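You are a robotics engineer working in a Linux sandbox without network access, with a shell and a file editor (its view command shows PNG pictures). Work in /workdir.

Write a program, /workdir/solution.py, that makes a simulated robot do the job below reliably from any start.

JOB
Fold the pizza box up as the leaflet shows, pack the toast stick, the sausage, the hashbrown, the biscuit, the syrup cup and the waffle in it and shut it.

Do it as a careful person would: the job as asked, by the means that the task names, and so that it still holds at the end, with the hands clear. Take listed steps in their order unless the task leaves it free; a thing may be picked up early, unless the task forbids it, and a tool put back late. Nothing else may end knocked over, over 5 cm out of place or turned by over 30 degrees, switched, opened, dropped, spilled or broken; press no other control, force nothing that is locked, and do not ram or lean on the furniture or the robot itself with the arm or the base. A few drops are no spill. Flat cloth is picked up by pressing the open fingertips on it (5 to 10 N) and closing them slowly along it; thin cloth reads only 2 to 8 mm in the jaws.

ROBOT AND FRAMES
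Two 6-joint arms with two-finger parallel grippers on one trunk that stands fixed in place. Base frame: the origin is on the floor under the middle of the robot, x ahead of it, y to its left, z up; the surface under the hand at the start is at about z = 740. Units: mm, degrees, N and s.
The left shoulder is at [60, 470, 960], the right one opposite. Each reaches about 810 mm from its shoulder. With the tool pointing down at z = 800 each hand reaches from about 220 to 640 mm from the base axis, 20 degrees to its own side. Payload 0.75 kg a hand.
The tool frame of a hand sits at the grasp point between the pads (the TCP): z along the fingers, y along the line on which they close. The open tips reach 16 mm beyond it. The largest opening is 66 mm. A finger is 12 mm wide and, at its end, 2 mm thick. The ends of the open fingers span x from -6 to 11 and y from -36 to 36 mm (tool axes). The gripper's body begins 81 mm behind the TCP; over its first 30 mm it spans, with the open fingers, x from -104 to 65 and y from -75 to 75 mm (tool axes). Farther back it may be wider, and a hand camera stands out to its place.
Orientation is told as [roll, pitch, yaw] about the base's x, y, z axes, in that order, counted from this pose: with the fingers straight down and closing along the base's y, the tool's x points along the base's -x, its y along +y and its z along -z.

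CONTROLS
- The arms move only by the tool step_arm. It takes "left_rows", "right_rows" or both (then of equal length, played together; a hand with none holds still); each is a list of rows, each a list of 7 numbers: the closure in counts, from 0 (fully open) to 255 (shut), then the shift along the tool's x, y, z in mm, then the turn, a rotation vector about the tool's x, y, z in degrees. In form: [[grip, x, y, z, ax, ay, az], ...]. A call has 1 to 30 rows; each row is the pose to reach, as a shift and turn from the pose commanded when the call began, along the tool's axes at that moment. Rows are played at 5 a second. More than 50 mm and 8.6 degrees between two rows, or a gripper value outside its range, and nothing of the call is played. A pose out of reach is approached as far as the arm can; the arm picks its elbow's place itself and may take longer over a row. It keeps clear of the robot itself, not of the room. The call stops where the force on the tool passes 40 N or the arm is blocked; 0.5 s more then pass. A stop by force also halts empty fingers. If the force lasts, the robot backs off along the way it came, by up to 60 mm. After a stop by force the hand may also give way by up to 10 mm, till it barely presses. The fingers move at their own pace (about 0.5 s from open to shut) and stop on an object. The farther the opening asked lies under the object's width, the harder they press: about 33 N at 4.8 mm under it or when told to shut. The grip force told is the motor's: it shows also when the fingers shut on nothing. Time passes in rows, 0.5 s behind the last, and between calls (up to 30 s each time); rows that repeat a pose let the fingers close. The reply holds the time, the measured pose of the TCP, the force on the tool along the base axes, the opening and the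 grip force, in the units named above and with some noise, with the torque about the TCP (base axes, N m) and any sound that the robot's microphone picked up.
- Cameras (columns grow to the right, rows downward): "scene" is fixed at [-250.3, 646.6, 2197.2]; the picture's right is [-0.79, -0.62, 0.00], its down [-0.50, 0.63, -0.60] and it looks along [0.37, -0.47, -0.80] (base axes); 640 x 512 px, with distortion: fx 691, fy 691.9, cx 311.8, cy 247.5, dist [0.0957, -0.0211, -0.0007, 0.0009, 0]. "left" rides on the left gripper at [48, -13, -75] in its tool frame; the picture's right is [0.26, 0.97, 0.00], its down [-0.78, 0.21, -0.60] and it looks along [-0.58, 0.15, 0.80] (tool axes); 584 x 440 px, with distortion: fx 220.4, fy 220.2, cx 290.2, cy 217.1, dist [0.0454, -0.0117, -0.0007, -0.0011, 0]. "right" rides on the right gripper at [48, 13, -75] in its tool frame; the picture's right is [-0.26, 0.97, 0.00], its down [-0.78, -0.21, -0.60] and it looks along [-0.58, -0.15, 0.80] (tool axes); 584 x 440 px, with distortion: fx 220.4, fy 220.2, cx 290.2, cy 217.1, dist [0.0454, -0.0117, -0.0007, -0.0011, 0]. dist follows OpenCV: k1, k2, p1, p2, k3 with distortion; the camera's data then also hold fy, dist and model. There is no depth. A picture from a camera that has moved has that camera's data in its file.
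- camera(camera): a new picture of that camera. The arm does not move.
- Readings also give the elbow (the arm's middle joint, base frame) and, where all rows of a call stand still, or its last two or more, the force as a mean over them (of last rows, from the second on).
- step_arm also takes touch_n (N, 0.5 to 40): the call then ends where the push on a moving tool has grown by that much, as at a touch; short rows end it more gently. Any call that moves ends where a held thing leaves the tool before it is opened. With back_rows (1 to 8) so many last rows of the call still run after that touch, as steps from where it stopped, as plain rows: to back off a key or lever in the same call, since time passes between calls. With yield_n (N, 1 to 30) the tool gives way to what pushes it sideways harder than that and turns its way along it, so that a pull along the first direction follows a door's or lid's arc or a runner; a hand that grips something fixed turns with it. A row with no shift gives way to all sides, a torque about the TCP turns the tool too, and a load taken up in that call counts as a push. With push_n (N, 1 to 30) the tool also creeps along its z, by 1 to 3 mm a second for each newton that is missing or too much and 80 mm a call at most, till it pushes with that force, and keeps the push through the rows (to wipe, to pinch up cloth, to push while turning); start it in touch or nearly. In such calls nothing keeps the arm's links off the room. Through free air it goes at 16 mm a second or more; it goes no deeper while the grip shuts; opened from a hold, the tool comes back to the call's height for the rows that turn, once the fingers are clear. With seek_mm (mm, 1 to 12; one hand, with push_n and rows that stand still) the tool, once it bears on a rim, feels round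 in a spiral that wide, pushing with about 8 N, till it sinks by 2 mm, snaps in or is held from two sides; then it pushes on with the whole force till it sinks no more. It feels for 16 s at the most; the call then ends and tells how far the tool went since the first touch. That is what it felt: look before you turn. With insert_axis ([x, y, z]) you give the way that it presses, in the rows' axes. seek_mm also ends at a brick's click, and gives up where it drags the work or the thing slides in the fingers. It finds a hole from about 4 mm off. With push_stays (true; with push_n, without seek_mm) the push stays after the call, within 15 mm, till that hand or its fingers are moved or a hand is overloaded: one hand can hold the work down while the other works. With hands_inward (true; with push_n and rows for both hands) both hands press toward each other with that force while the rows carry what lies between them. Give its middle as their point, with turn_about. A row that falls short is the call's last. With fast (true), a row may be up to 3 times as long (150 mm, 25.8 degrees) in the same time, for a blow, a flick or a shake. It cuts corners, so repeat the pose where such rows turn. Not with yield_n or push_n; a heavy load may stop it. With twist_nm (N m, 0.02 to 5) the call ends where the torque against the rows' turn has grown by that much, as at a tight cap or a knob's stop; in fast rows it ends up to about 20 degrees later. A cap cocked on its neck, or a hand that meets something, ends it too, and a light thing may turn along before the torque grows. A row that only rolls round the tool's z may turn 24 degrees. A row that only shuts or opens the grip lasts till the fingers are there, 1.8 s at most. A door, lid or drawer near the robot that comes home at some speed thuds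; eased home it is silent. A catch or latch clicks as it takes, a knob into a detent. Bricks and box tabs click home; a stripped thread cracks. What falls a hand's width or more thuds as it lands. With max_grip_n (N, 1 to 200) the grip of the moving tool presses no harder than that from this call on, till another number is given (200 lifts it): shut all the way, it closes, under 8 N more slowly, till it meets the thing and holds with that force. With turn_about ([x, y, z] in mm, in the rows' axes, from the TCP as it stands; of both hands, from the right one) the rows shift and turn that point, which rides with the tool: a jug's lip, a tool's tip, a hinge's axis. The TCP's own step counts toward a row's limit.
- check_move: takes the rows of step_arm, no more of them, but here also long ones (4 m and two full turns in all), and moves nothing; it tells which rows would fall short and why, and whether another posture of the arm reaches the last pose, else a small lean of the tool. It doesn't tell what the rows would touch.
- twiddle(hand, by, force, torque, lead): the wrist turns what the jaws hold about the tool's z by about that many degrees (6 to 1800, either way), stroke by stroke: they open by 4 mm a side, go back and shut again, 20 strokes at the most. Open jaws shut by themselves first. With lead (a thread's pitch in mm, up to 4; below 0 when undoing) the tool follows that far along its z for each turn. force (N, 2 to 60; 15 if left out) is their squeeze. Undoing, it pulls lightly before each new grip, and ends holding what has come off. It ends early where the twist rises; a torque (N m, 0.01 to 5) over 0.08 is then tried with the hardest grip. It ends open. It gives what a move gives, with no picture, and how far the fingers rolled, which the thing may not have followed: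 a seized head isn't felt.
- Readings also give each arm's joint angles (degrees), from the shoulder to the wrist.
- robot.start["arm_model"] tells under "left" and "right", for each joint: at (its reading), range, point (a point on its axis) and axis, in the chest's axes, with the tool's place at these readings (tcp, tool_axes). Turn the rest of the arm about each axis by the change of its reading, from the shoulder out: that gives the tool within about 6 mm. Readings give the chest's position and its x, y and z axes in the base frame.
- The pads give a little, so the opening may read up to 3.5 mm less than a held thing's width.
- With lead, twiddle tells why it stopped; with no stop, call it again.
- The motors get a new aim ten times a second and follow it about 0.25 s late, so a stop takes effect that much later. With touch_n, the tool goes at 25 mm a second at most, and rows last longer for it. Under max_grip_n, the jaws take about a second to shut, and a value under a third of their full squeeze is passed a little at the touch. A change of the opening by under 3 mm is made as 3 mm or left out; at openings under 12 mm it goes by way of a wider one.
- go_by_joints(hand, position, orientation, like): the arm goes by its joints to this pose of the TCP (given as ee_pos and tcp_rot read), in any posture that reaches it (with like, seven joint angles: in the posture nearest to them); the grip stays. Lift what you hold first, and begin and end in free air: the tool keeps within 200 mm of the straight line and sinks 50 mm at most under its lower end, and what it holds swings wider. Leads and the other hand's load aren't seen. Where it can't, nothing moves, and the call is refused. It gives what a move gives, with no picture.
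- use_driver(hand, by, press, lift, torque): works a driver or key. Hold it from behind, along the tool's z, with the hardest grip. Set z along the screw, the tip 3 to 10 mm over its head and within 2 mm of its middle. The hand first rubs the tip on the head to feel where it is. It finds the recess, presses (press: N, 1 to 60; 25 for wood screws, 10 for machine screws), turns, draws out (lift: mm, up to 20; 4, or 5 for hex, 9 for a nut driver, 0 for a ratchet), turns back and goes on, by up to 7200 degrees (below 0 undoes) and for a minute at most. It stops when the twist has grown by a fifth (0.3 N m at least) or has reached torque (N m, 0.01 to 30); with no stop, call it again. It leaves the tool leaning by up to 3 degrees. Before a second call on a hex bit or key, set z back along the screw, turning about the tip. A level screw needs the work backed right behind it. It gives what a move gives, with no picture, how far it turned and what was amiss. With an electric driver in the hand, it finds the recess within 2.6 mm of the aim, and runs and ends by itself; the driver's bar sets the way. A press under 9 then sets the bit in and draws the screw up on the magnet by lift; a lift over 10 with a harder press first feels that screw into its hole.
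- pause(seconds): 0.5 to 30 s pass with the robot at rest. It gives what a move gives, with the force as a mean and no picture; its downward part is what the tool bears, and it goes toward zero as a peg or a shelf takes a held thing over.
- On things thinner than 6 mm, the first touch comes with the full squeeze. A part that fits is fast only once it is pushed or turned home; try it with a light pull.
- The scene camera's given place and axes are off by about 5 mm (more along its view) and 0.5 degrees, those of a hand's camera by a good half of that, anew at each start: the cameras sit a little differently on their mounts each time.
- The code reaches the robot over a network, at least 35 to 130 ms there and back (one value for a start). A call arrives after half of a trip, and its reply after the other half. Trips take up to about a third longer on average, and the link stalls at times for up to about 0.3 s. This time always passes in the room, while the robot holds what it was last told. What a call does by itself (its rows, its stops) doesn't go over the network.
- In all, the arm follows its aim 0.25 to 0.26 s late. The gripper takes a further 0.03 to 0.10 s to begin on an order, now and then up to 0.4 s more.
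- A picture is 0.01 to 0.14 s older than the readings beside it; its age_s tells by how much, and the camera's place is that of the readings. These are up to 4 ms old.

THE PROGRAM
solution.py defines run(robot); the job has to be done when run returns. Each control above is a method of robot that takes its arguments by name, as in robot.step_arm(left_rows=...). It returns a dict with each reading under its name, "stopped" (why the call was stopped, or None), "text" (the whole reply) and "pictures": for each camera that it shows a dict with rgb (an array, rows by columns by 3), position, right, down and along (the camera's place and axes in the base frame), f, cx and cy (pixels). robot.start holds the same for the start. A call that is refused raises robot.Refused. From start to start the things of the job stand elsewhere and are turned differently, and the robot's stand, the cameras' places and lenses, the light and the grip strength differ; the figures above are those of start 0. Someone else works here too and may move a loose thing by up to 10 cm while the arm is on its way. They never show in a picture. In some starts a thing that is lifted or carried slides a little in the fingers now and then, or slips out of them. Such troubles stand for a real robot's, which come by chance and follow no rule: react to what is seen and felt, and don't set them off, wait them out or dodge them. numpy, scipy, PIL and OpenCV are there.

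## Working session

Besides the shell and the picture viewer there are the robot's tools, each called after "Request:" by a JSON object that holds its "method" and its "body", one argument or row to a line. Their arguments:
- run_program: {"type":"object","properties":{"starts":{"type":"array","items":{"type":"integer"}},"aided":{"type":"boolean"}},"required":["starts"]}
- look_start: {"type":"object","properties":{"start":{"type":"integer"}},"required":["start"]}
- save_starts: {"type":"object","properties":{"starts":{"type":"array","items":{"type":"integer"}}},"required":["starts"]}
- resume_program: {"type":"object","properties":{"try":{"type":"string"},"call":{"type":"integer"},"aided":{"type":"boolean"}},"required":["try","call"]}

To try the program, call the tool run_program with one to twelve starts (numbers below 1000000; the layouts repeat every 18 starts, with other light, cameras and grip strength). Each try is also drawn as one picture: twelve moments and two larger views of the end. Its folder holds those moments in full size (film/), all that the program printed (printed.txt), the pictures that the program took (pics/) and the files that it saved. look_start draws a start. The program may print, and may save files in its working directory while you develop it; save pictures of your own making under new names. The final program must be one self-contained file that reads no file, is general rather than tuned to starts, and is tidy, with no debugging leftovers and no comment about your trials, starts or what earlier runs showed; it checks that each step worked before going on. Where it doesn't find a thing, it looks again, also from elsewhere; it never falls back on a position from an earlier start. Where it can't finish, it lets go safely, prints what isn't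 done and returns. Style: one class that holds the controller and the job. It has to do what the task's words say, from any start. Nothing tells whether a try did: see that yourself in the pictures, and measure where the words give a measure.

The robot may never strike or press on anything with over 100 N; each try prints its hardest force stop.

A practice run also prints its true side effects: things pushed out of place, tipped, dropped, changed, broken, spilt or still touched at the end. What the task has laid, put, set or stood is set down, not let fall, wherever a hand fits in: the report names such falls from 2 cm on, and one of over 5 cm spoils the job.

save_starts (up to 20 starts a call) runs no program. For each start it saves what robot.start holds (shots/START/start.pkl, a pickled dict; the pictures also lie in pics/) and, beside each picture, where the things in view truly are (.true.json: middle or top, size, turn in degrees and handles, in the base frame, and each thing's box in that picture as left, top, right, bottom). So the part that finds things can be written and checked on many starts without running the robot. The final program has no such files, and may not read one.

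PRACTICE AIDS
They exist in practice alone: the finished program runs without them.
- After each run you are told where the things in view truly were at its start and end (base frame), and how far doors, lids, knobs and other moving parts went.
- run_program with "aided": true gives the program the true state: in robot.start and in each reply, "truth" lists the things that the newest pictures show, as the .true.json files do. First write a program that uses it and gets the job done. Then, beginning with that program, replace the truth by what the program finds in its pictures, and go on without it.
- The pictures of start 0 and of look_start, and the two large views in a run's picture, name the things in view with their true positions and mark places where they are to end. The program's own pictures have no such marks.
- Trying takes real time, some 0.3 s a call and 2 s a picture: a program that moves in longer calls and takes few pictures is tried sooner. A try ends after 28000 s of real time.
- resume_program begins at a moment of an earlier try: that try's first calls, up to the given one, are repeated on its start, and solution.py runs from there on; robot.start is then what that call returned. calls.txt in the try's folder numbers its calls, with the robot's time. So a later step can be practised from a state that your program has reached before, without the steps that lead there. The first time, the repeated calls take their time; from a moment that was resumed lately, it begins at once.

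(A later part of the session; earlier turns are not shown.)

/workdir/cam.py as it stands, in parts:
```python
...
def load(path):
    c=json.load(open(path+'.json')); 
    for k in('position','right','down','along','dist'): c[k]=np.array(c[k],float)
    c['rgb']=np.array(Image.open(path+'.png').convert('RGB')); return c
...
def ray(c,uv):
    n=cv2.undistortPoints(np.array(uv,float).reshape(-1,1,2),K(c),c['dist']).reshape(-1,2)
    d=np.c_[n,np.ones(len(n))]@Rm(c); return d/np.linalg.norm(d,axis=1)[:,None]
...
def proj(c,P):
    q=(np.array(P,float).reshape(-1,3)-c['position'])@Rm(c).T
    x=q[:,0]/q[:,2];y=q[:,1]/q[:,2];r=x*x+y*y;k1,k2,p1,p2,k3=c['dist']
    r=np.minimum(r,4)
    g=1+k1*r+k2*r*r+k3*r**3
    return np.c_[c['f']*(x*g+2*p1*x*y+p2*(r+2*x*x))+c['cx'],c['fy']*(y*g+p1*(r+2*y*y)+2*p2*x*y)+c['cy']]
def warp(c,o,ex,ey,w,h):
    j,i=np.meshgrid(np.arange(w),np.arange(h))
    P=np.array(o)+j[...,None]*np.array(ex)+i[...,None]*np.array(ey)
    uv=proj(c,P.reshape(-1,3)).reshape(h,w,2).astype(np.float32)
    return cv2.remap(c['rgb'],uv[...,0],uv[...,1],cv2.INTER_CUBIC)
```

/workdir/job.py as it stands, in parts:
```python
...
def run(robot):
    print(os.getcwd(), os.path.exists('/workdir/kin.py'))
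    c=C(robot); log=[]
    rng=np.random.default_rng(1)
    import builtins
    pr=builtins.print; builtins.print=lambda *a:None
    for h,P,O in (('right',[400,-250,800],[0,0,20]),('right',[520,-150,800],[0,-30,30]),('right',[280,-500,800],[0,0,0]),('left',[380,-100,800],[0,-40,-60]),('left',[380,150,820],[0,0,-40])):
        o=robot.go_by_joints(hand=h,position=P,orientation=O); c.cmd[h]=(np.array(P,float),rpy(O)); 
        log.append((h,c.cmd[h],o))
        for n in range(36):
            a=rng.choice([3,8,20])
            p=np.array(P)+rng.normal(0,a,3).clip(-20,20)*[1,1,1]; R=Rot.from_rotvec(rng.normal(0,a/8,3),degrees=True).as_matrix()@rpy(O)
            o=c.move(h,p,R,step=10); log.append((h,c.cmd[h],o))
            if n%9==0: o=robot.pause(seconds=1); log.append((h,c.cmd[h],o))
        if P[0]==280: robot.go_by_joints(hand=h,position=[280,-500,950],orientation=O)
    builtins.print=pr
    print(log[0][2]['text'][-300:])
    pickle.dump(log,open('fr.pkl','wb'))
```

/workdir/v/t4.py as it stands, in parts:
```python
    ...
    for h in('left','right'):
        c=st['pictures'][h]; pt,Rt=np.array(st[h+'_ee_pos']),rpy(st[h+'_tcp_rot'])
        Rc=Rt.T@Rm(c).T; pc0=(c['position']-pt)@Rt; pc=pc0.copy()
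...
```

```bash
mkdir -p /workdir/src && cd /workdir/src && cat > a_head.py <<'EOF'
"""Folds a flat pizza box blank, packs six foods into it and shuts it.

Units are mm, degrees and N. A hand's pose is that of its tip: the middle of the line
between the two fingertips. The box frame lies on the table under the middle of the box's
floor, with y toward the front wall, x toward the far side wall and z up.
"""
import cv2
import numpy as np
from scipy.ndimage import map_coordinates
from scipy.spatial.transform import Rotation

X, Y, Z = np.eye(3)
HANDS = ("left", "right")
TABLE = 740.0

# The arms.
SHOULDER = {"left": np.array([60.0, 470.0, 960.0]), "right": np.array([60.0, -470.0, 960.0])}
MIRROR = {"left": np.array([-1, 1, 1, -1, 1, -1]), "right": np.ones(6)}
UPPER_ARM, FOREARM, HAND_LENGTH = np.array([60.0, 0.0, 300.0]), 300.0, 199.7
JOINT_LOW = np.array([-172, -100, 24, -170, -102, -170])
JOINT_HIGH = np.array([172, 67, 174, 170, 122, 170])
STIFFNESS = np.array([2.2, 2.2, 2.2, 0.6, 0.6, 0.3])  # N m per degree
TIP = np.array([3.0, 0.0, 16.0])
DOWN = np.diag([-1.0, 1.0, -1.0])
OPEN = 66.0

# The blank: for each panel its parent, a point and the axis of its crease, and its outline.
CARD = 3.0


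def mirrored(half):
    return half + [(-x, y) for x, y in half[::-1]]


def blank_panels():
    panels = {
        "floor": (None, (0, 0), X, mirrored([(96.5, 101.5), (96.5, -101.5)])),
        "front": ("floor", (0, 101.5), X, mirrored([(97.8, 154.6), (97.8, 101.5)])),
        "top": ("front", (0, 154.6), X, mirrored([(92.5, 161.4), (96.5, 154.6)])),
        "inner": ("top", (0, 161.4), X, mirrored(
            [(36, 211.5), (37.5, 214.3), (68.5, 214.3), (70, 211.5), (92.5, 211.5), (92.5, 161.4)])),
        "back": ("floor", (0, -101.5), -X, mirrored([(96.5, -101.5), (96.5, -157.2)])),
        "lid": ("back", (0, -157.2), -X, mirrored([(92, -157.2), (92, -346)])),
        "flap": ("lid", (0, -346), -X, mirrored([(87, -346), (75, -391)])),
    }
    for name, s in (("far", 1), ("near", -1)):
        parts = {
            name: ("floor", (96.5, 0), -s * Y, [(96.5, 98), (149.7, 98), (149.7, -98), (96.5, -98)]),
            name + " front ear": (name, (0, 98), X, [
                (99.7, 98), (99.7, 157), (138, 157), (148, 137.5), (148, 98)]),
            name + " back ear": (name, (0, -98), -X, [
                (148, -98), (148, -140), (138, -160.3), (99.7, -160.3), (99.7, -98)]),
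            name + " wing": ("lid", (92, 0), -s * Y, [
                (92, -162), (104, -166), (120, -181.5), (136, -208), (136, -323), (92, -340.5)]),
        }
        for part, (parent, (x, y), axis, outline) in parts.items():
            panels[part] = (parent, (s * x, y), axis, [(s * a, b) for a, b in outline][::s])
    return panels


PANELS = blank_panels()
CREASES = [name for name in PANELS if name != "floor"]
SLOTS = [[(s * 35, 97.6), (s * 35, 92), (s * 71, 92), (s * 71, 97.6)][::s] for s in (1, -1)]

# Where each quantity sits in the estimator's state.
JOINTS = {"left": slice(0, 6), "right": slice(6, 12)}
MOUNT = {"left": slice(12, 15), "right": slice(15, 18)}
SCENE, BOX, WOBBLE = slice(18, 24), slice(24, 27), slice(27, 33)
FOLD = {name: 33 + i for i, name in enumerate(CREASES)}
STATE_SIZE = 33 + len(CREASES)


class Failed(Exception):
    """A step of the job could not be done."""


def vec(*values):
    return np.array(values, float)


def unit(v):
    return v / (np.linalg.norm(v, axis=-1, keepdims=True) + 1e-12)


def turn(rotvec):
    """The rotation matrix of a rotation vector in degrees."""
    return cv2.Rodrigues(np.radians(np.asarray(rotvec, float)))[0]


def turn_of(matrix):
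    return Rotation.from_matrix(matrix).as_rotvec(degrees=True)


def from_rpy(rpy):
    return Rotation.from_euler("xyz", rpy, degrees=True).as_matrix() @ DOWN


def to_rpy(matrix):
    return Rotation.from_matrix(matrix @ DOWN).as_euler("xyz", degrees=True)


def wrap(angle, period=360.0):
    return (angle + period / 2) % period - period / 2


def links(hand, q):
    """The elbow, the wrist, the tip, the tool's axes and the six joint axes."""
    q = q * MIRROR[hand]
    base = turn(Z * q[0])
    fore = base @ turn(Y * (q[1] + q[2]))
    rolled = fore @ turn(Z * q[3])
    tool = rolled @ turn(Y * q[4]) @ turn(Z * q[5])
    elbow = SHOULDER[hand] + base @ turn(Y * q[1]) @ UPPER_ARM
    wrist = elbow + fore[:, 2] * FOREARM
    axes = np.array([Z, base[:, 1], base[:, 1], fore[:, 2], rolled[:, 1], tool[:, 2]])
    return elbow, wrist, wrist + tool @ (TIP + Z * HAND_LENGTH), tool, axes * MIRROR[hand][:, None]


def forward(hand, q):
    return links(hand, q)[2:4]


def inverse(hand, tip, tool, like=None):
    """Joint angles for a pose, the wrist's nearest to `like`; None beyond the arm's reach."""
    wrist = tip - tool @ (TIP + Z * HAND_LENGTH) - SHOULDER[hand]
    upper = np.linalg.norm(UPPER_ARM)
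    cosine = (wrist @ wrist - upper ** 2 - FOREARM ** 2) / (2 * upper * FOREARM)
    if abs(cosine) > 1:
        return None
    bend = np.arccos(cosine)
    lean = (np.arctan2(np.hypot(*wrist[:2]), wrist[2])
            - np.arctan2(FOREARM * np.sin(bend), upper + FOREARM * cosine))
    crook = np.arctan2(UPPER_ARM[0], UPPER_ARM[2])
    arm = np.degrees([np.arctan2(wrist[1], wrist[0]), lean - crook, bend + crook])
    m = (turn(Z * arm[0]) @ turn(Y * (arm[1] + arm[2]))).T @ tool
    roll, pitch, spin = np.degrees([np.arctan2(m[1, 2], m[0, 2]), np.arccos(np.clip(m[2, 2], -1, 1)),
                                    np.arctan2(m[2, 1], -m[2, 0])])
    ways = [np.r_[arm, roll, pitch, spin] * MIRROR[hand],
            np.r_[arm, wrap(roll + 180), -pitch, wrap(spin + 180)] * MIRROR[hand]]
    if like is None:
        return min(ways, key=lambda q: abs(q[3]))
    return min(ways, key=lambda q: np.abs(q - like)[3:].sum())


def within_limits(q, margin=0.0):
    return q is not None and bool(np.all(q > JOINT_LOW + margin) and np.all(q < JOINT_HIGH - margin))


def pixels(picture, points):
    """Where points, given in the camera's axes, lie in its picture."""
    depth = np.maximum(points[..., 2], 1e-3)
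    x, y = points[..., 0] / depth, points[..., 1] / depth
    r = np.minimum(x * x + y * y, 4)
    k1, k2, p1, p2, k3 = picture["dist"]
    gain = 1 + r * (k1 + r * (k2 + r * k3))
    return np.stack([picture["f"] * (x * gain + 2 * p1 * x * y + p2 * (r + 2 * x * x)) + picture["cx"],
                     picture["fy"] * (y * gain + p1 * (r + 2 * y * y) + 2 * p2 * x * y) + picture["cy"]], -1)


def camera_axes(picture):
    return np.array([picture["right"], picture["down"], picture["along"]], float).T


def sample(image, where):
    return map_coordinates(image, [where[..., 1], where[..., 0]], order=1, mode="nearest")


def panel_poses(state):
    """For each panel, the rotation and shift from the flat blank to the base frame."""
    x, y, yaw = state[BOX]
    poses = {"floor": (turn(Z * yaw), vec(x, y, TABLE))}
    for name in CREASES:
        parent, (px, py), axis, _ = PANELS[name]
        rotation, shift = poses[parent]
        pivot = vec(px, py, CARD / 2)
        folded = rotation @ turn(axis * state[FOLD[name]])
        poses[name] = (folded, shift + rotation @ pivot - folded @ pivot)
    return poses


def cut_edges():
    """Points along the blank's cut edges: panel, place, direction and outward normal."""
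    names, places, ways = [], [], []
    outlines = [(name, PANELS[name][3]) for name in PANELS] + [("floor", slot) for slot in SLOTS]
    for name, outline in outlines:
        for a, b in zip(outline, outline[1:] + outline[:1]):
            a, b = vec(*a, 0), vec(*b, 0)
            length = np.linalg.norm(b - a)
            if length < 9:
                continue
            way = (b - a) / length
            for s in np.linspace(3, length - 3, int(length / 5) + 1):
                beyond = a + way * s + np.cross(Z, way) * 1.0
                joined = any(cv2.pointPolygonTest(np.float32(other[3]), tuple(beyond[:2]), False) >= 0
                             for key, other in PANELS.items() if key != name)
                if not joined:
                    names.append(name)
                    places.append(a + way * s)
                    ways.append(way)
    return np.array(names), np.array(places), np.array(ways), np.cross(Z, ways)


EDGE_PANEL, EDGE_PLACE, EDGE_WAY, EDGE_OUT = cut_edges()


EOF
cat > b_motion.py <<'EOF'
class PizzaBoxJob:
    """The arms' controller, the estimator of arms and box, and the job."""

    def __init__(self, robot):
        self.robot = robot
        self.reading = robot.start
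        self.state = np.zeros(STATE_SIZE)
        spread = np.full(STATE_SIZE, 1e-3)
        for hand in HANDS:
            spread[JOINTS[hand]] = [0.7, 0.6, 0.6, 2.2, 2.2, 2.5]
            spread[MOUNT[hand]] = 0.35
        spread[SCENE] = [6, 6, 8, 0.5, 0.5, 0.5]
        self.covariance = np.diag(spread ** 2)
        self.camera_shift = {hand: np.zeros(3) for hand in HANDS}
        self.command = {}
        self.aim = {}
        self.trend = {hand: np.zeros(6) for hand in HANDS}
        self.trim = {hand: np.zeros(6) for hand in HANDS}
        self.width = {hand: OPEN for hand in HANDS}
        self.force = {hand: np.zeros(3) for hand in HANDS}

    # ------------------------------------------------------------------ the arms

    def call(self, control, **arguments):
        reply = getattr(self.robot, control)(**arguments)
        if "left_ee_pos" in reply:
            self.reading = reply
        return reply

    def read_pose(self, hand):
        tool = from_rpy(self.reading[hand + "_tcp_rot"])
        return vec(*self.reading[hand + "_ee_pos"]) + tool @ TIP, tool

    def read_joints(self, hand):
        rough = np.delete(vec(*self.reading[hand + "_joint angles"]), 2)
        fine = inverse(hand, *self.read_pose(hand), like=rough)
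        return rough if fine is None else fine

    def joints(self, hand):
        """The true joint angles, as far as they are known."""
        return self.read_joints(hand) + self.state[JOINTS[hand]]

    def pose(self, hand):
        return forward(hand, self.joints(hand))

    def anchor(self, hand):
        """Makes the commanded pose known by commanding the pose as it is read."""
        q = self.read_joints(hand)
        self.command[hand] = self.read_pose(hand)
        self.aim[hand] = q + self.state[JOINTS[hand]]
        self.call("go_by_joints", hand=hand, position=list(self.reading[hand + "_ee_pos"]),
                  orientation=list(self.reading[hand + "_tcp_rot"]))

    def motor_pose(self, hand, q, force):
        """The pose to command so that the soft joints come to q and the tip exerts the force."""
        elbow, wrist, tip, _, axes = links(hand, q)
        reach = np.hypot(*(wrist - SHOULDER[hand])[:2])
        sag = vec(0, 0.0024 * reach, 0.37, 0, 0, 0)
        friction = vec(0.15, 0.15 + 0.0014 * reach, 0.48, 0.2, 0.27, 0.17)
        pivots = np.array([SHOULDER[hand]] * 2 + [elbow] + [wrist] * 3)
        torque = np.cross(axes, tip - pivots) @ force / 1000
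        lead = friction * self.trend[hand] - sag + torque / STIFFNESS + self.trim[hand]
        return forward(hand, q - self.state[JOINTS[hand]] + lead)

    def play(self, tracks):
        """Plays, for each hand, a list of (joint angles, opening, force), one entry a row."""
        count = max(len(track) for track in tracks.values())
        poses = {}
        for hand, track in tracks.items():
            poses[hand] = []
            for q, width, force in track + track[-1:] * (count - len(track)):
                step = q - self.aim[hand]
                self.trend[hand] = np.clip(self.trend[hand] + step / 0.1, -1, 1)
                self.aim[hand], self.width[hand], self.force[hand] = q, width, force
                poses[hand].append((*self.motor_pose(hand, q, force), width))
        last = {hand: (*self.command[hand], poses[hand][0][2]) for hand in tracks}
        rows = []
        for i in range(count):
            now = {hand: poses[hand][i] for hand in tracks}
            parts = 1 + int(max(max(np.linalg.norm(now[h][0] - last[h][0]) / 49,
                                    np.linalg.norm(turn_of(last[h][1].T @ now[h][1])) / 8.4) for h in tracks))
            for k in range(1, parts + 1):
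                rows.append({h: (*self.between(last[h], now[h], k / parts), now[h][2]) for h in tracks})
            last = now
        while rows:
            batch, rows = rows[:30], rows[30:]
            while any(np.linalg.norm(turn_of(self.command[h][1].T @ row[h][1])) > 150
                      for h in tracks for row in batch):
                rows.insert(0, batch.pop())
            self.send(batch)

    def send(self, batch):
        arguments = {}
        for hand in batch[0]:
            tip, tool = self.command[hand]
            arguments[hand + "_rows"] = [
                [float(np.clip(255 * (1 - width / OPEN), 0, 255)),
                 *map(float, (p - r @ TIP - tip + tool @ TIP) @ tool), *map(float, turn_of(tool.T @ r))]
                for p, r, width in (row[hand] for row in batch)]
        reply = self.call("step_arm", **arguments)
        for hand in batch[0]:
            self.command[hand] = batch[-1][hand][:2]
        if reply["stopped"] or "out of reach" in reply["text"]:
            for hand in batch[0]:
                self.anchor(hand)
            raise Failed("the arm stopped short: " + str(reply["stopped"] or reply["text"][-400:]))

    @staticmethod
    def between(a, b, share):
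        return a[0] + (b[0] - a[0]) * share, a[1] @ turn(turn_of(a[1].T @ b[1]) * share)

    def track(self, hand, waypoints, speed):
        """Rows along straight lines through waypoints: (tip, tool[, opening[, force]])."""
        q, width, force = self.aim[hand], self.width[hand], self.force[hand]
        here = forward(hand, q)
        rows = []
        for tip, tool, *rest in waypoints:
            new_width = rest[0] if rest and rest[0] is not None else width
            new_force = rest[1] if len(rest) > 1 else np.zeros(3)
            count = max(1, int(np.ceil(max(np.linalg.norm(tip - here[0]) / speed,
                                           np.linalg.norm(turn_of(here[1].T @ tool)) / 7.5))))
            for k in range(1, count + 1):
                q = inverse(hand, *self.between(here, (tip, tool), k / count), like=q)
                if not within_limits(q):
                    raise Failed(f"the {hand} hand can't reach {np.round(tip)}")
                rows.append((q, width + (new_width - width) * k / count, force + (new_force - force) * k / count))
            here, width, force = (tip, tool), new_width, new_force
        return rows

    def move(self, hand, *waypoints, speed=35.0):
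        self.play({hand: self.track(hand, waypoints, speed)})

    def settle(self, hand, tolerance=1.2, tries=4):
        """In free air, trims the command till the tip rests where it was aimed."""
        for _ in range(tries):
            if np.linalg.norm(self.pose(hand)[0] - forward(hand, self.aim[hand])[0]) < tolerance:
                break
            error = self.aim[hand] - self.joints(hand)
            away = np.abs(error) > [0.05, 0.07, 0.08, 0.2, 0.15, 0.3]
            onward = away & (np.sign(error) * self.trend[hand] > 0.9)
            self.trim[hand] += np.clip(error, -1, 1) * np.where(onward, 0.9, 0.4 * away)
            self.trend[hand] = np.where(away, np.sign(error), self.trend[hand])
            self.play({hand: [(self.aim[hand], self.width[hand], self.force[hand])]})

    def grip(self, hand, width, rows=3):
        self.play({hand: [(self.aim[hand], width, self.force[hand])] * rows})

EOF
cat > c_vision.py <<'EOF'
    # ------------------------------------------------------------------ seeing

    def shoot(self, name):
        """A new picture, with the joint angles and the mount of the camera that took it."""
        picture = dict(self.call("camera", camera=name)["pictures"][name], name=name)
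        if name in HANDS:
            tip, tool = self.read_pose(name)
            picture["joints"] = self.read_joints(name)
            picture["mount"] = ((picture["position"] - tip) @ tool, tool.T @ camera_axes(picture))
            picture["opening"] = self.reading[name + "_width"]
        return picture

    def camera_pose(self, picture, state=None):
        """The camera's true place and axes."""
        state = self.state if state is None else state
        name = picture["name"]
        if name == "scene":
            return picture["position"] + state[SCENE][:3], turn(state[SCENE][3:]) @ camera_axes(picture)
        tip, tool = forward(name, picture["joints"] + state[JOINTS[name]])
        tool = turn(state[WOBBLE][3:]) @ tool @ turn(state[MOUNT[name]])
        place, axes = picture["mount"]
        return tip + state[WOBBLE][:3] + tool @ (place + self.camera_shift[name]), tool @ axes

    def project(self, picture, points, state=None):
        place, axes = self.camera_pose(picture, state)
        return pixels(picture, (points - place) @ axes)

    def sight_fingers(self, pictures):
        """Finds how a hand's camera sits, from the edges of the open fingers in its pictures."""
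        lines = []
        for s in (-1, 1):
            lines += [((2.5, 33 * s, 0), (-3.5, 33 * s, 0), Z), ((-5.6, 33 * s, -4.7), (-9.6, 33 * s, -57.7), -X),
                      ((6.05, 37.6 * s, -4.7), (10.9, 46.9 * s, -27.7), Y * s)]
        points = np.concatenate([np.linspace(a, b, 8) for a, b, _ in lines])
        ways = np.repeat([unit(vec(*b) - vec(*a)) for a, b, _ in lines], 8, 0)
        outs = np.repeat([out for _, _, out in lines], 8, 0)
        first = pictures[0]
        red = np.mean([cv2.GaussianBlur(p["rgb"][..., 0].astype(np.float32), (0, 0), 0.7) for p in pictures], 0)
        place, axes = first["mount"]
        shift = vec(0, 0, -1.7)

        def seen(offset, at=points):
            return pixels(first, (at - place - offset) @ axes)

        for span in (18, 10, 5, 3):
            spot = seen(shift)
            normal = unit(seen(shift, points + ways) - spot)[:, ::-1] * [-1, 1]
            normal *= np.sign(((seen(shift, points + outs) - spot) * normal).sum(1))[:, None]
            steps = np.arange(-span - 2, span + 2.01, 0.25)
            line = sample(red, spot[:, None] + steps[:, None] * normal[:, None])
            rise = (line[:, 12:-4] - line[:, 4:-12]) / (line[:, :-16] + 30)
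            found = rise.max(1) > 0.25
            target = spot + steps[8:-8][rise.argmax(1), None] * normal
            for _ in range(5):
                miss = ((target - seen(shift)) * normal).sum(1)
                slope = np.stack([((seen(shift + d) - seen(shift)) * normal).sum(1) for d in np.eye(3)], 1)
                weight = found / (1 + (miss / max(0.5, span / 5)) ** 2)
                shift = shift + np.linalg.solve(slope.T @ (slope * weight[:, None]) + np.eye(3) / 50,
                                                slope.T @ (weight * miss) - shift / 50)
        self.camera_shift[first["name"]] = shift

    def top_view(self, picture, height, corner, size, scale):
        """The picture as seen from straight above at that height; rows run along x, columns along y."""
        x, y = np.meshgrid(*(corner[i] + np.arange(0, size[i], scale) for i in (0, 1)), indexing="ij")
        place, axes = self.camera_pose(picture)
        points = (np.stack([x, y, np.full_like(x, height)], -1) - place) @ axes
        spot = pixels(picture, points).astype(np.float32)
        spot[np.hypot(points[..., 0], points[..., 1]) > 1.8 * points[..., 2]] = -9
        return cv2.remap(picture["rgb"], spot[..., 0], spot[..., 1], cv2.INTER_LINEAR)

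    def find_blank(self, picture):
        """Finds the flat blank anywhere on the table; tells how well it matches, from 0 to 1."""
        corner, scale, half = vec(-250, -1150), 5.0, 72
        view = self.top_view(picture, TABLE + CARD, corner, (1400, 2100), scale).astype(np.float32)
        warmth = np.log((view[..., 0] + 8) / (view[..., 2] + 8))
        card = ((warmth < 0.42) & (view[..., 2] > 85)).astype(np.float32)
        wood = ((warmth > 0.55) & (view[..., 0] > 60)).astype(np.float32)
        middle = vec(0, -90, 0)
        best = (-1,)
        for yaw in range(-180, 180, 3):
            shape = np.zeros((2 * half + 1,) * 2, np.uint8)
            for *_, outline in PANELS.values():
                points = (np.c_[outline, np.zeros(len(outline))] - middle) @ turn(Z * yaw).T / scale + half
                cv2.fillPoly(shape, [np.round(points[:, 1::-1]).astype(np.int32)], 1)
            rim = cv2.dilate(shape, np.ones((7, 7))) - shape
            score = cv2.matchTemplate(card - wood, np.float32(shape / shape.sum() - 0.5 * rim / rim.sum()),
                                      cv2.TM_CCORR) / 1.5
            row, column = np.unravel_index(score.argmax(), score.shape)
            best = max(best, (score.max(), yaw, row, column))
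        score, yaw, row, column = best
        self.state[BOX] = [*(corner + (vec(row, column) + half) * scale - (turn(Z * yaw) @ middle)[:2]), yaw]
        self.forget(BOX, [15, 15, 3])
        return score

    def forget(self, where, spread):
        """Widens the doubt about a part of the state."""
        index = np.atleast_1d(np.arange(STATE_SIZE)[where])
        self.covariance[index, index] += np.square(spread)

    def edge_points(self, state, local):
        poses = panel_poses(state)
        points = np.zeros_like(local)
        for name, (rotation, shift) in poses.items():
            mine = EDGE_PANEL == name
            points[mine] = local[mine] @ rotation.T + shift
        return points

    def hidden(self, eye, points):
        """Which of the box's edge points lie behind another of its panels."""
        covered = np.zeros(len(points), bool)
        for name, (rotation, shift) in panel_poses(self.state).items():
            a, b = (eye - shift) @ rotation - Z * CARD / 2, (points - shift) @ rotation - Z * CARD / 2
            crosses = (a[2] * b[:, 2] < 0) & (np.abs(b[:, 2]) > CARD / 2 + 0.5) & (EDGE_PANEL != name)
            outline = np.float32(PANELS[name][3])
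            for i in np.flatnonzero(crosses & ~covered):
                hit = a + (b[i] - a) * a[2] / (a[2] - b[i, 2])
                covered[i] = cv2.pointPolygonTest(outline, (hit[0], hit[1]), True) > -3
        return covered

    def observe(self, picture, panels=tuple(PANELS)):
        """Corrects the state by the cut edges of these panels; returns the points that fit."""
        self.state[WOBBLE] = 0
        self.covariance[WOBBLE, :] = self.covariance[:, WOBBLE] = 0
        self.forget(WOBBLE, [0.7, 0.7, 0.7, 0.2, 0.2, 0.2])
        rgb = cv2.GaussianBlur(picture["rgb"].astype(np.float32), (0, 0), 0.7)
        blue, warmth = rgb[..., 2], np.log((rgb[..., 0] + 8) / (rgb[..., 2] + 8))
        prior, trust = self.state.copy(), np.linalg.inv(self.covariance)
        posterior = self.covariance
        for limit in (30, 20, 12, 8, 5, 3, 3):
            eye, axes = self.camera_pose(picture)
            floor = self.edge_points(self.state, EDGE_PLACE)
            up = self.edge_points(self.state, EDGE_PLACE + Z) - floor
            local = EDGE_PLACE + np.outer(((eye - floor) * up).sum(1) > 0, Z * CARD)

            def seen(state, at=local):
                return self.project(picture, self.edge_points(state, at), state)

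            spot = seen(self.state)
            normal = unit(seen(self.state, local + EDGE_WAY) - spot)[:, ::-1] * [-1, 1]
            normal *= np.sign(((seen(self.state, local + EDGE_OUT) - spot) * normal).sum(1))[:, None]
            slope = np.stack([((seen(self.state + d) - spot) * normal).sum(1) / 0.01
                              for d in np.eye(STATE_SIZE) * 0.01], 1)
            points = self.edge_points(self.state, local)
            ahead = (points - eye) @ axes
            usable = (np.isin(EDGE_PANEL, panels) & (np.hypot(ahead[:, 0], ahead[:, 1]) < 1.9 * ahead[:, 2])
                      & np.all((spot > 4) & (spot < vec(*blue.shape[::-1]) - 5), 1) & ~self.hidden(eye, points))
            doubt = np.sqrt(np.einsum("ij,jk,ik->i", slope, self.covariance, slope))
            span = np.minimum(limit, 3 + 3 * doubt)[:, None]
            steps = np.arange(-limit - 4, limit + 4.01, 0.5)
            where = spot[:, None] + steps[:, None] * normal[:, None]
            b, w = sample(blue, where), sample(warmth, where)
            steps = steps[8:-8]
            fall = b[:, 6:-10] - b[:, 10:-6]
            card_to_wood = (w[:, 2:-14] < 0.42) & (b[:, 2:-14] > 55) & (np.maximum(w[:, 13:-3], w[:, 16:]) > w[:, 2:-14] + 0.25)
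            score = fall * card_to_wood * (np.abs(steps) <= span) * (1 - 0.3 * (steps / span) ** 2)
            k, i = score[:, 1:-1].argmax(1) + 1, np.arange(len(spot))
            before, peak, after = fall[i, k - 1], fall[i, k], fall[i, k + 1]
            usable &= (score[i, k] > 12) & (peak >= before) & (peak >= after)
            miss = steps[k] + 0.25 * (before - after) / np.minimum(before - 2 * peak + after, -1e-6)
            step = np.zeros(STATE_SIZE)
            for round_ in range(6):
                noise = max(0.5, limit / (3 + 1.5 * round_))
                weight = usable * 0.2 / noise ** 2 / (1 + ((miss - slope @ step) / noise) ** 2) ** 2
                posterior = np.linalg.inv(slope.T @ (slope * weight[:, None]) + trust)
                step = posterior @ (slope.T @ (weight * miss) - trust @ (self.state - prior))
            self.state = self.state + step
        self.covariance = (posterior + posterior.T) / 2
        return usable & (np.abs(miss - slope @ step) < 1.2)

    # ------------------------------------------------------------------ the box's frame

    def at(self, x, y, z):
        """A point of the box's frame in the base frame."""
        return turn(Z * self.state[BOX][2]) @ vec(x, y, z) + vec(*self.state[BOX][:2], TABLE)

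    def way(self, x, y, z):
        return turn(Z * self.state[BOX][2]) @ vec(x, y, z)

    def local(self, point):
        return (point - self.at(0, 0, 0)) @ turn(Z * self.state[BOX][2])

    def tool(self, along, closing):
        """Tool axes with the fingers along one direction of the box's frame, closing along another."""
        z = unit(self.way(*along))
        x = unit(np.cross(self.way(*closing), z))
        return np.array([x, np.cross(z, x), z]).T

EOF
cat > /workdir/v/t7.py <<'EOF'
import sys,pickle,time,json; sys.path.insert(0,'/workdir')
exec(''.join(open('/workdir/src/'+f).read() for f in('a_head.py','b_motion.py','c_vision.py')))
np.set_printoptions(suppress=True,precision=1,linewidth=200)
class Rb: pass
for i in range(18):
    r=Rb(); r.start=pickle.load(open(f'/workdir/shots/{i}/start.pkl','rb')); j=PizzaBoxJob(r)
    p=dict(r.start['pictures']['scene'],name='scene'); t=time.time()
    sc=j.find_blank(p); a=j.state[BOX].copy(); t1=time.time(); n=j.observe(p).sum()
    T=json.load(open(f'/workdir/shots/{i}/pics/000_scene.true.json'))['things'][0]; tr=np.r_[T['centre'][:2],wrap(T['yaw']-180)]
    print(i,round(float(sc),2),a-tr,j.state[BOX]-tr,n,round(t1-t,1),round(time.time()-t1,1))
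EOF
python3 /workdir/v/t7.py
```

```text
0 0.85 [  4.1 -13.1  -1. ] [-3.4  5.6 -0.8] 295 0.3 0.2
1 0.75 [ -4.1 -11.8   0. ] [ 0.2 -9.4  0.3] 203 0.2 0.2
2 0.75 [ 6.3 -1.1 -1. ] [2.5 8.5 0.4] 263 0.2 0.2
3 0.71 [11.3 14.  -1. ] [-0.5 18.9 -0.1] 270 0.2 0.2
4 0.67 [5.8 9.6 0. ] [ 4.8 12.6 -0.3] 203 0.2 0.4
5 0.76 [3.9 0.9 1. ] [ 5.6 10.4 -0.2] 298 0.2 0.2
6 0.82 [-11.7  -0.1   1. ] [-11.4   5.2   0.4] 278 0.2 0.2
7 0.76 [-1.7  2.   1. ] [-5.2  7.7  0.1] 294 0.2 0.3
8 0.78 [-15.3  -3.1   1. ] [-14.4   3.9   0.2] 271 0.2 0.2
9 0.67 [ 4.6  2.2 -1. ] [ 6.   3.8 -0.6] 238 0.2 0.2
10 0.6 [-10.4   2.2   1. ] [-4.4  8.8 -0.3] 239 0.2 0.3
11 0.75 [-2.7  2.9 -1. ] [-5.   7.8 -0.1] 271 0.2 0.3
12 0.89 [ 2.3  0.9 -2. ] [ 1.9 10.5 -0.9] 353 0.2 0.5
13 0.89 [18.6  7.2  1. ] [20.  11.2 -0.6] 349 0.2 0.2
14 0.85 [-3.4 -1.8 -1. ] [-5.1  6.6  0.1] 300 0.2 0.2
15 0.76 [-11.1   8.2   1. ] [-7.9  6.9  0.5] 281 0.2 0.3
16 0.64 [-2.   8.5  1. ] [-3.1 10.5  0.8] 180 0.2 0.2
17 0.95 [  3.7 -11.    0. ] [ 3.6 -8.6  0.2] 350 0.2 0.2
```

```bash
cd /workdir; python3 - <<'EOF'
from cam import *
np.set_printoptions(suppress=True,precision=0)
def tri(obs):
    A=np.zeros((3,3));b=np.zeros(3)
    for s,uv in obs:
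        c=load(f'shots/{s}/pics/000_scene'); d=ray(c,[uv])[0]; M=np.eye(3)-np.outer(d,d); A+=M;b+=M@c['position']
    p=np.linalg.solve(A,b)
    return p,[ (proj(load(f'shots/{s}/pics/000_scene'),p)[0]-uv) for s,uv in obs]
print(tri([(15,(320,396)),(11,(398,410)),(3,(475,424)),(13,(436,470)),(14,(562,466)),(0,(482,175)),(8,(424,497)),(10,(475,410))]))
ims=[]
for s in range(18):
    c=load(f'shots/{s}/pics/000_scene')
    im=warp(c,[900,600,742],[0,-3.5,0],[-3.5,0,0],440,260)
    f=lambda x,y:(int((600-y)/3.5),int((900-x)/3.5))
    for y in(-470,470):
        cv2.circle(im,f(60,y),int(720/3.5) if y>0 else int(580/3.5),(0,255,0),1)
    cv2.rectangle(im,f(160,610),f(0,-610),(255,0,0),1)
    cv2.putText(im,str(s),(5,20),0,.7,(255,255,0),2)
    ims.append(im)
ims+=[ims[0]*0]*2
Image.fromarray(np.vstack([np.hstack(ims[i*4:i*4+4]) for i in range(5)])).save('v/a.png')
EOF
```

```text
(array([ 193., -579.,  908.]), [array([ 11., -17.]), array([-80.,  52.]), array([  4., -10.]), array([ 3., -1.]), array([ -2., -13.]), array([-10., -16.]), array([  5., -20.]), array([  8., -19.])])
```

View /workdir/v/a.png

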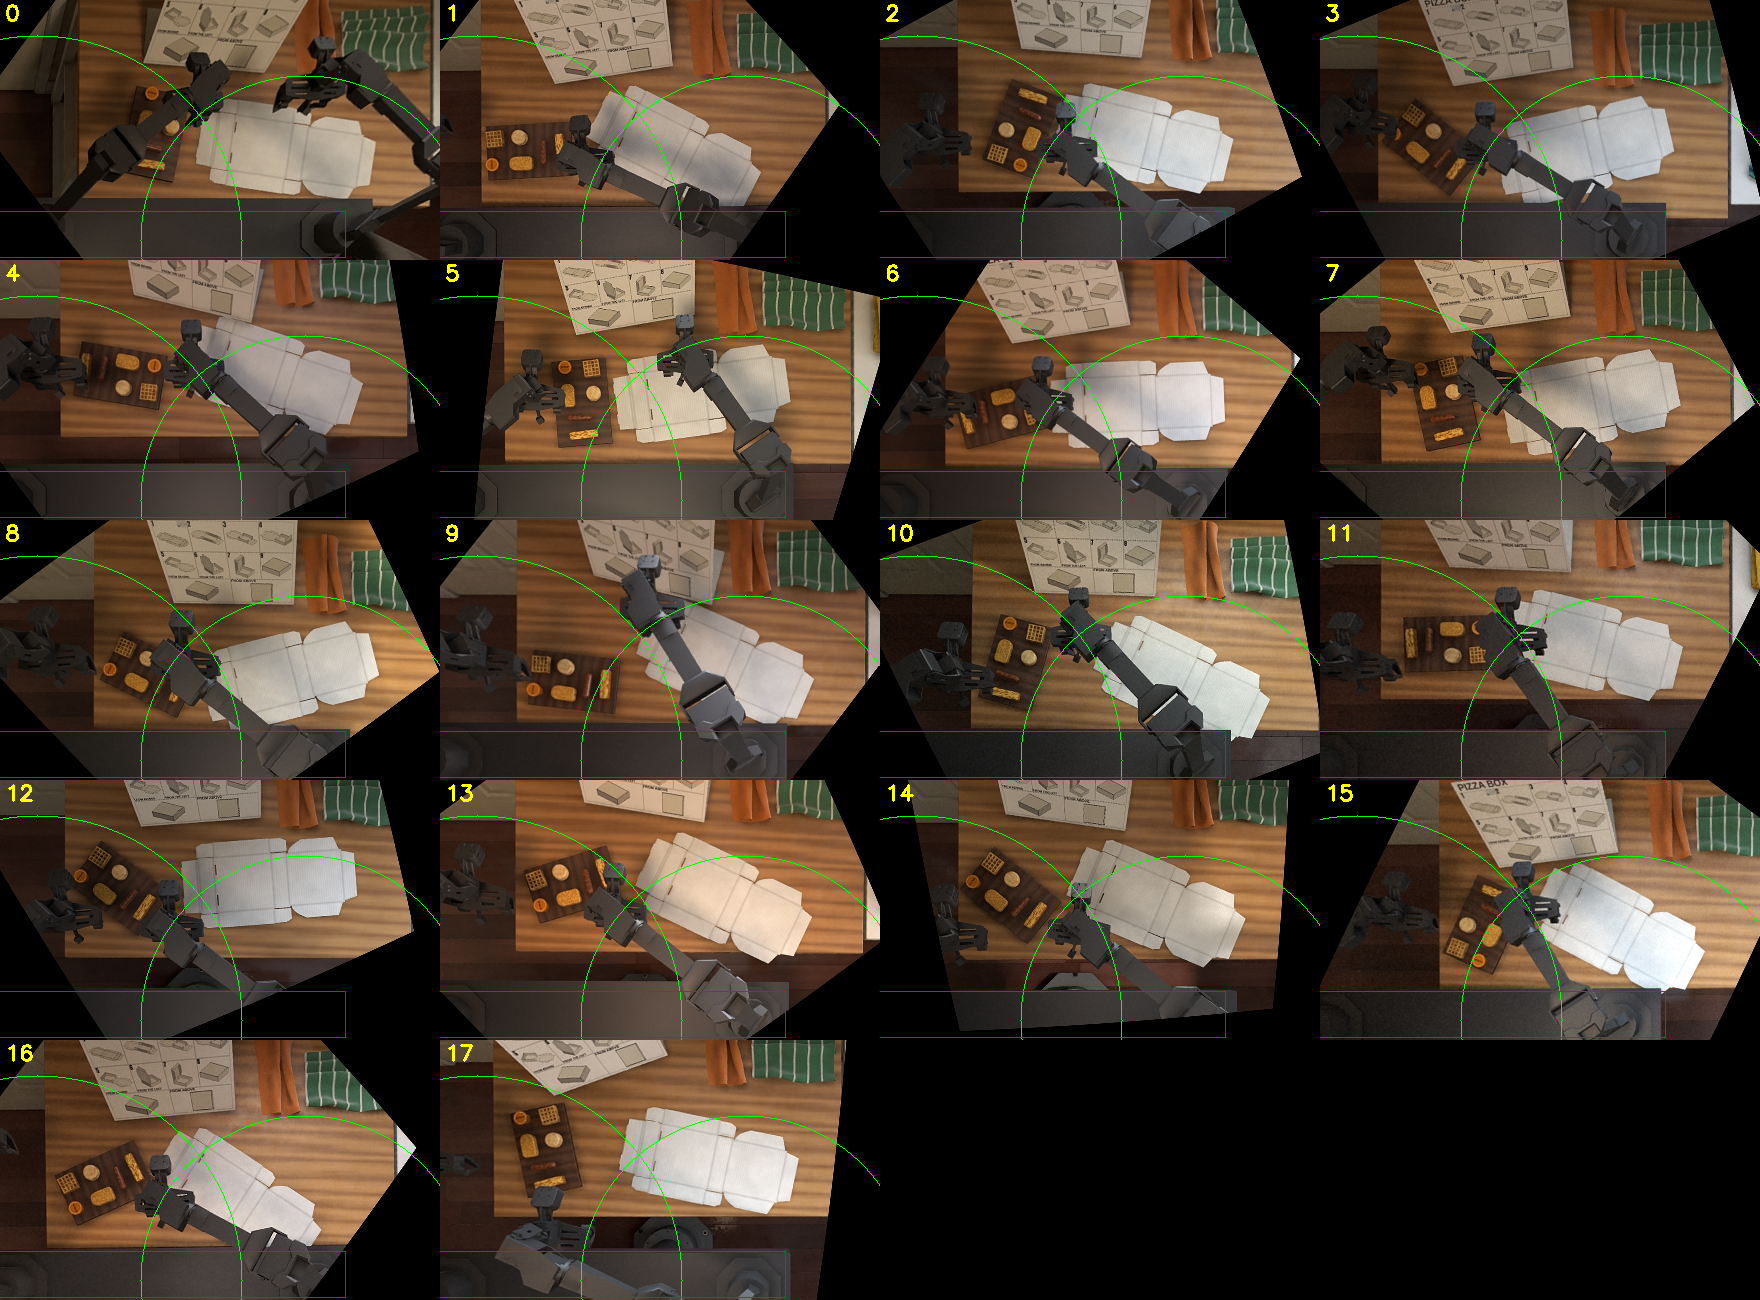

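```bash
cd /workdir/src && cat > z_dev.py <<'EOF'

import pickle, traceback, time
np.set_printoptions(suppress=True, precision=1, linewidth=220)
NAMES = {"pizza box front wall": "front", "pizza box wall top": "top", "pizza box inner wall": "inner",
         "pizza box back wall": "back", "pizza box lid": "lid", "pizza box lid flap": "flap"}
for a_, b_ in (("left", "far"), ("right", "near")):
    NAMES.update({f"pizza box {a_} side": b_, f"pizza box {a_} front ear": b_ + " front ear",
                  f"pizza box {a_} back ear": b_ + " back ear", f"pizza box {a_} lid wing": b_ + " wing"})
SHORT = {n: "".join(w[0] for w in n.split()).upper() if " " in n else n for n in CREASES}


def overlay(job, picture, path):
    im = picture["rgb"].copy()
    k = 2
    im = cv2.resize(im, None, fx=k, fy=k, interpolation=cv2.INTER_CUBIC)
    eye, axes = job.camera_pose(picture)
    pts = job.edge_points(job.state, EDGE_PLACE + Z * 1.5)
    ah = (pts - eye) @ axes
    ok = (np.hypot(ah[:, 0], ah[:, 1]) < 1.9 * ah[:, 2]) & ~job.hidden(eye, pts)
    for u in job.project(picture, pts)[ok]:
        if np.abs(u).max() < 2000:
            cv2.circle(im, tuple(np.round((u + .5) * k - .5).astype(int)), 1, (255, 0, 0), -1)
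    cv2.imwrite(path, im[..., ::-1])


class Dev(PizzaBoxJob):
    def __init__(self, robot, resume=None):
        super().__init__(robot)
        self.calls, self.truth, self.shots = 0, {}, 0
        if resume:
            self.__dict__.update(pickle.load(open(resume, "rb")))
            self.reading = robot.start if "left_ee_pos" in robot.start else self.reading
        self.robot = robot
        self.take_truth(robot.start)
        self.logfile = open("log.txt", "w", buffering=1)

    def take_truth(self, reply):
        for t in reply.get("truth", []):
            self.truth[t["name"]] = dict(t, call=self.calls)

    def log(self, *a):
        print(f"[{self.calls} {self.reading['time_s']:.0f}s]", *a, file=self.logfile)

    def call(self, control, **arguments):
        reply = super().call(control, **arguments)
        self.calls += 1
        self.take_truth(reply)
        extra = [l for l in reply["text"].split("\n") if not l.startswith(("left", "right", "chest", "time", "taken"))]
        if extra:
            self.log("NOTE", extra)
        return reply

    def shoot(self, name):
        picture = super().shoot(name)
        self.shots += 1
        pickle.dump((picture, self.state.copy(), self.covariance.copy(), self.camera_shift, dict(self.truth), self.calls),
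                    open(f"shot{self.calls:04d}.pkl", "wb"))
        return picture

    def mark(self, name):
        d = {k: v for k, v in self.__dict__.items() if k not in ("robot", "logfile")}
        pickle.dump(d, open(f"mark_{name}.pkl", "wb"))
        self.log("MARK", name, "call", self.calls)

    def angles(self):
        return {NAMES[n]: t["now"] for n, t in self.truth.items() if n in NAMES and t["call"] == self.calls}

    def true_box(self):
        t = self.truth["pizza box"]
        return vec(*t["centre"][:2], wrap(t["yaw"] - 180))

    def tell(self, label, hand="right"):
        p, r = self.pose(hand)
        t = self.truth.get("pizza box")
        self.log(label, "tip", self.local(p), "err", self.local(p) - self.local(forward(hand, self.aim[hand])[0]),
                 "w", self.reading[hand + "_width"], "gf", self.reading[hand + "_gripper_force"],
                 "F", vec(*self.reading[hand + "_contact_force"]) @ turn(Z * self.state[BOX][2]),
                 "box", t and (t["centre"], t["yaw"], t["tilt"]),
                 " ".join(f"{SHORT[n]}={a:.0f}" for n, a in self.angles().items() if abs(a) > 0.7))

    def snap(self, camera, name=None):
        picture = self.shoot(camera)
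        keep = self.state.copy()
        for n, a in self.angles().items():
            self.state[FOLD[n]] = a
        overlay(self, picture, f"ov_{self.calls:04d}_{name or camera}.png")
        self.state = keep
        return picture


def run(robot):
    job = Dev(robot, RESUME)
    try:
        experiment(job)
    except Exception:
        job.log(traceback.format_exc())
        print(traceback.format_exc()[-600:])
    job.mark("end")
EOF
cat > /workdir/mk.sh <<'EOF'
#!/bin/bash
# usage: mk.sh experiment.py [resume mark file]
cd /workdir
R=None; [ -n "$2" ] && R="'/workdir/$2'"
{ cat src/[a-x]_*.py; echo; echo "RESUME = $R"; cat src/z_dev.py; echo; cat exp/$1; } > solution.py
python3 -m py_compile solution.py
[ -n "$2" ] && python3 -c "
import pickle;print('resume at call',pickle.load(open('$2','rb'))['calls'])"
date
EOF
chmod +x /workdir/mk.sh; mkdir -p /workdir/exp; cat > /workdir/exp/e1.py <<'EOF'
def startup(j):
    for h in HANDS:
        j.anchor(h)
    j.play({"left": j.track("left", [(vec(260, 330, 980), from_rpy([0, 0, -20]))], 45),
            "right": j.track("right", [(vec(260, -640, 980), from_rpy([0, 0, 0]))], 45)})
    p = j.shoot("scene")
    j.log("blank", j.find_blank(p), j.observe(p).sum(), j.state[BOX], j.true_box())
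    pics = []
    for (x, y, z), along, yaw in (((-60, -200, 130), (0, 0, -1), 10), ((-20, -80, 130), (0, -.3, -1), 80), ((-70, 60, 130), (.3, 0, -1), 0),
                                  ((0, 0, 130), (0, .3, -1), -70), ((-100, 20, 70), (0, 0, -1), 90)):
        j.move("right", (j.at(x, y, z), j.tool(along, turn(Z * yaw) @ Y)), speed=45)
        j.tell("view")
        pics.append(j.shoot("right"))
    j.sight_fingers(pics)
    for p in pics:
        j.log("obs", j.observe(p).sum(), j.state[JOINTS["right"]], j.state[BOX], j.true_box(), j.state[WOBBLE])
    j.log(j.camera_shift)
    j.mark("cal")


def experiment(j):
    startup(j)
    h = "right"
    def pose(xa, za, lean, w, y=0):
        """finger A's tip (inner) at xa; lean>0 raises finger B"""
        a = np.radians(lean)
        toward_b = vec(-np.cos(a), 0, np.sin(a))
        along = vec(-np.sin(a), 0, -np.cos(a))
        return j.at(*(vec(xa, y, za) + toward_b * w / 2)), j.tool(along, -X), w
    j.move(h, pose(-88, 14, -3, 66)); j.settle(h); j.tell("above")
    j.observe(j.snap(h)); j.log(j.state[BOX], j.state[WOBBLE])
    j.move(h, pose(-88, 14, -3, 66)); j.settle(h); j.tell("above")
    j.mark("above")
    for f in (0, 3, 6, 9):
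        j.move(h, (*pose(-88, 3, -3, 66), -Z * f), speed=6); j.tell(f"press {f}")
    j.snap(h)
    F = -Z * 8
    for lean, w in ((-2, 63), (-2, 60), (1, 57), (5, 54), (10, 51), (15, 48), (15, 42), (10, 30), (0, 15), (0, 5)):
        j.move(h, (*pose(-90, 3, lean, w), F), speed=6); j.tell(f"lean {lean} w {w}")
        if w in (54, 42): j.snap(h)
    j.snap(h)
    j.mark("pinched")
EOF
/workdir/mk.sh e1.py
```

```text
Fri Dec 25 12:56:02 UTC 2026
```

Request:
{"method": "run_program", "body": {
  "starts": [5],
  "aided": true
}}

```text
start 5: the program ran to its end; ended at 41 s after 39 calls; force stops 0; side effects: go box is still touched; go box right side is still touched; picture: runs/007_start5/film.png
truly, at the start (base frame, mm): pizza box middle [422.0, -227.0, 741.0], turned -172.0 degrees; toast stick middle [284.0, 95.0, 762.0], turned -84.0 degrees; pizza box inside top [422.0, -229.0, 743.0], turned -172.0 degrees; sausage middle [343.0, 110.0, 762.0], turned -89.0 degrees; hashbrown middle [420.0, 151.0, 760.0], turned 2.0 degrees; biscuit middle [427.0, 61.0, 764.0], turned -86.0 degrees; syrup cup middle [514.0, 158.0, 763.0], turned -86.0 degrees; waffle middle [513.0, 68.0, 760.0], turned -83.0 degrees; pizza box left side middle [544.0, -211.0, 741.0], turned to 0.0 degrees (shut 90.0, open 0.0); pizza box back wall middle [438.0, -354.0, 741.0], turned to -0.0 degrees (shut 90.0, open 0.0); pizza box right side middle [299.0, -243.0, 741.0], turned to 0.0 degrees (shut 90.0, open 0.0); pizza box front wall middle [405.0, -100.0, 741.0], turned to -0.0 degrees (shut 90.0, open 0.0); pizza box left back ear middle [560.0, -337.0, 741.0], turned to 0.0 degrees (shut 90.0, open 0.0); pizza box wall top middle [401.0, -70.0, 741.0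], turned to -0.0 degrees (shut 90.0, open 0.0); pizza box left front ear middle [527.0, -85.0, 741.0], turned to -0.0 degrees (shut 90.0, open 0.0); pizza box right back ear middle [316.0, -370.0, 741.0], turned to 0.0 degrees (shut 90.0, open 0.0)
truly, at the end (base frame, mm): pizza box middle [418.0, -227.0, 741.0], turned -172.0 degrees; toast stick middle [284.0, 95.0, 762.0], turned -84.0 degrees; pizza box inside top [418.0, -228.0, 743.0], turned -172.0 degrees; sausage middle [343.0, 110.0, 762.0], turned -89.0 degrees; hashbrown middle [420.0, 151.0, 760.0], turned 2.0 degrees; biscuit middle [427.0, 61.0, 764.0], turned -86.0 degrees; syrup cup middle [514.0, 158.0, 763.0], turned -86.0 degrees; waffle middle [513.0, 68.0, 760.0], turned -83.0 degrees; pizza box right side middle [296.0, -244.0, 741.0], turned to 0.1 degrees (shut 90.0, open 0.0); pizza box right front ear middle [278.0, -118.0, 742.0], turned to 0.0 degrees (shut 90.0, open 0.0); pizza box right back ear middle [314.0, -370.0, 742.0], turned to 0.1 degrees (shut 90.0, open 0.0); pizza box front wall middle [400.0, -100.0, 742.0], turned to 0.1 degrees (shut 90.0, open 0.0); pizza box back wall middle [436.0, -354.0, 741.0], turned to 0.1 degrees (shut 90.0, open 0.0); pizza box wall top middle [396.0, -70.0, 742.0], turned to -0.0 degrees (shut 90.0, open 0.0); pizza box inner wall middle [391.0, -41.0, 742.0], turned to -0.0 degrees (shut 90.0, open 0.0); pizza box left side middle [540.0, -209.0, 742.0], turned to -0.0 degrees (shut 90.0, open 0.0)
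truly, parts that move: pizza box left side turns from 90 (shut) to 0 (open) degrees: 0 at the start, 0 to 0 on the way, -0 at the end; pizza box back wall turns from 90 (shut) to 0 (open) degrees: -0 at the start, -0 to 0.2 on the way, 0.1 at the end; pizza box right side turns from 90 (shut) to 0 (open) degrees: 0 at the start, 0 to 8.2 on the way, 0.1 at the end; pizza box front wall turns from 90 (shut) to 0 (open) degrees: -0 at the start, -0 to 0.4 on the way, 0.1 at the end; pizza box left back ear turns from 90 (shut) to 0 (open) degrees: 0 at the start, 0 to 0 on the way, 0 at the end; pizza box wall top turns from 90 (shut) to 0 (open) degrees: -0 at the start, -0 to -0 on the way, -0 at the end; pizza box left front ear turns from 90 (shut) to 0 (open) degrees: -0 at the start, -0 to -0 on the way, -0 at the end; pizza box right back ear turns from 90 (shut) to 0 (open) degrees: 0 at the start, 0 to 0.1 on the way, 0.1 at the end
```

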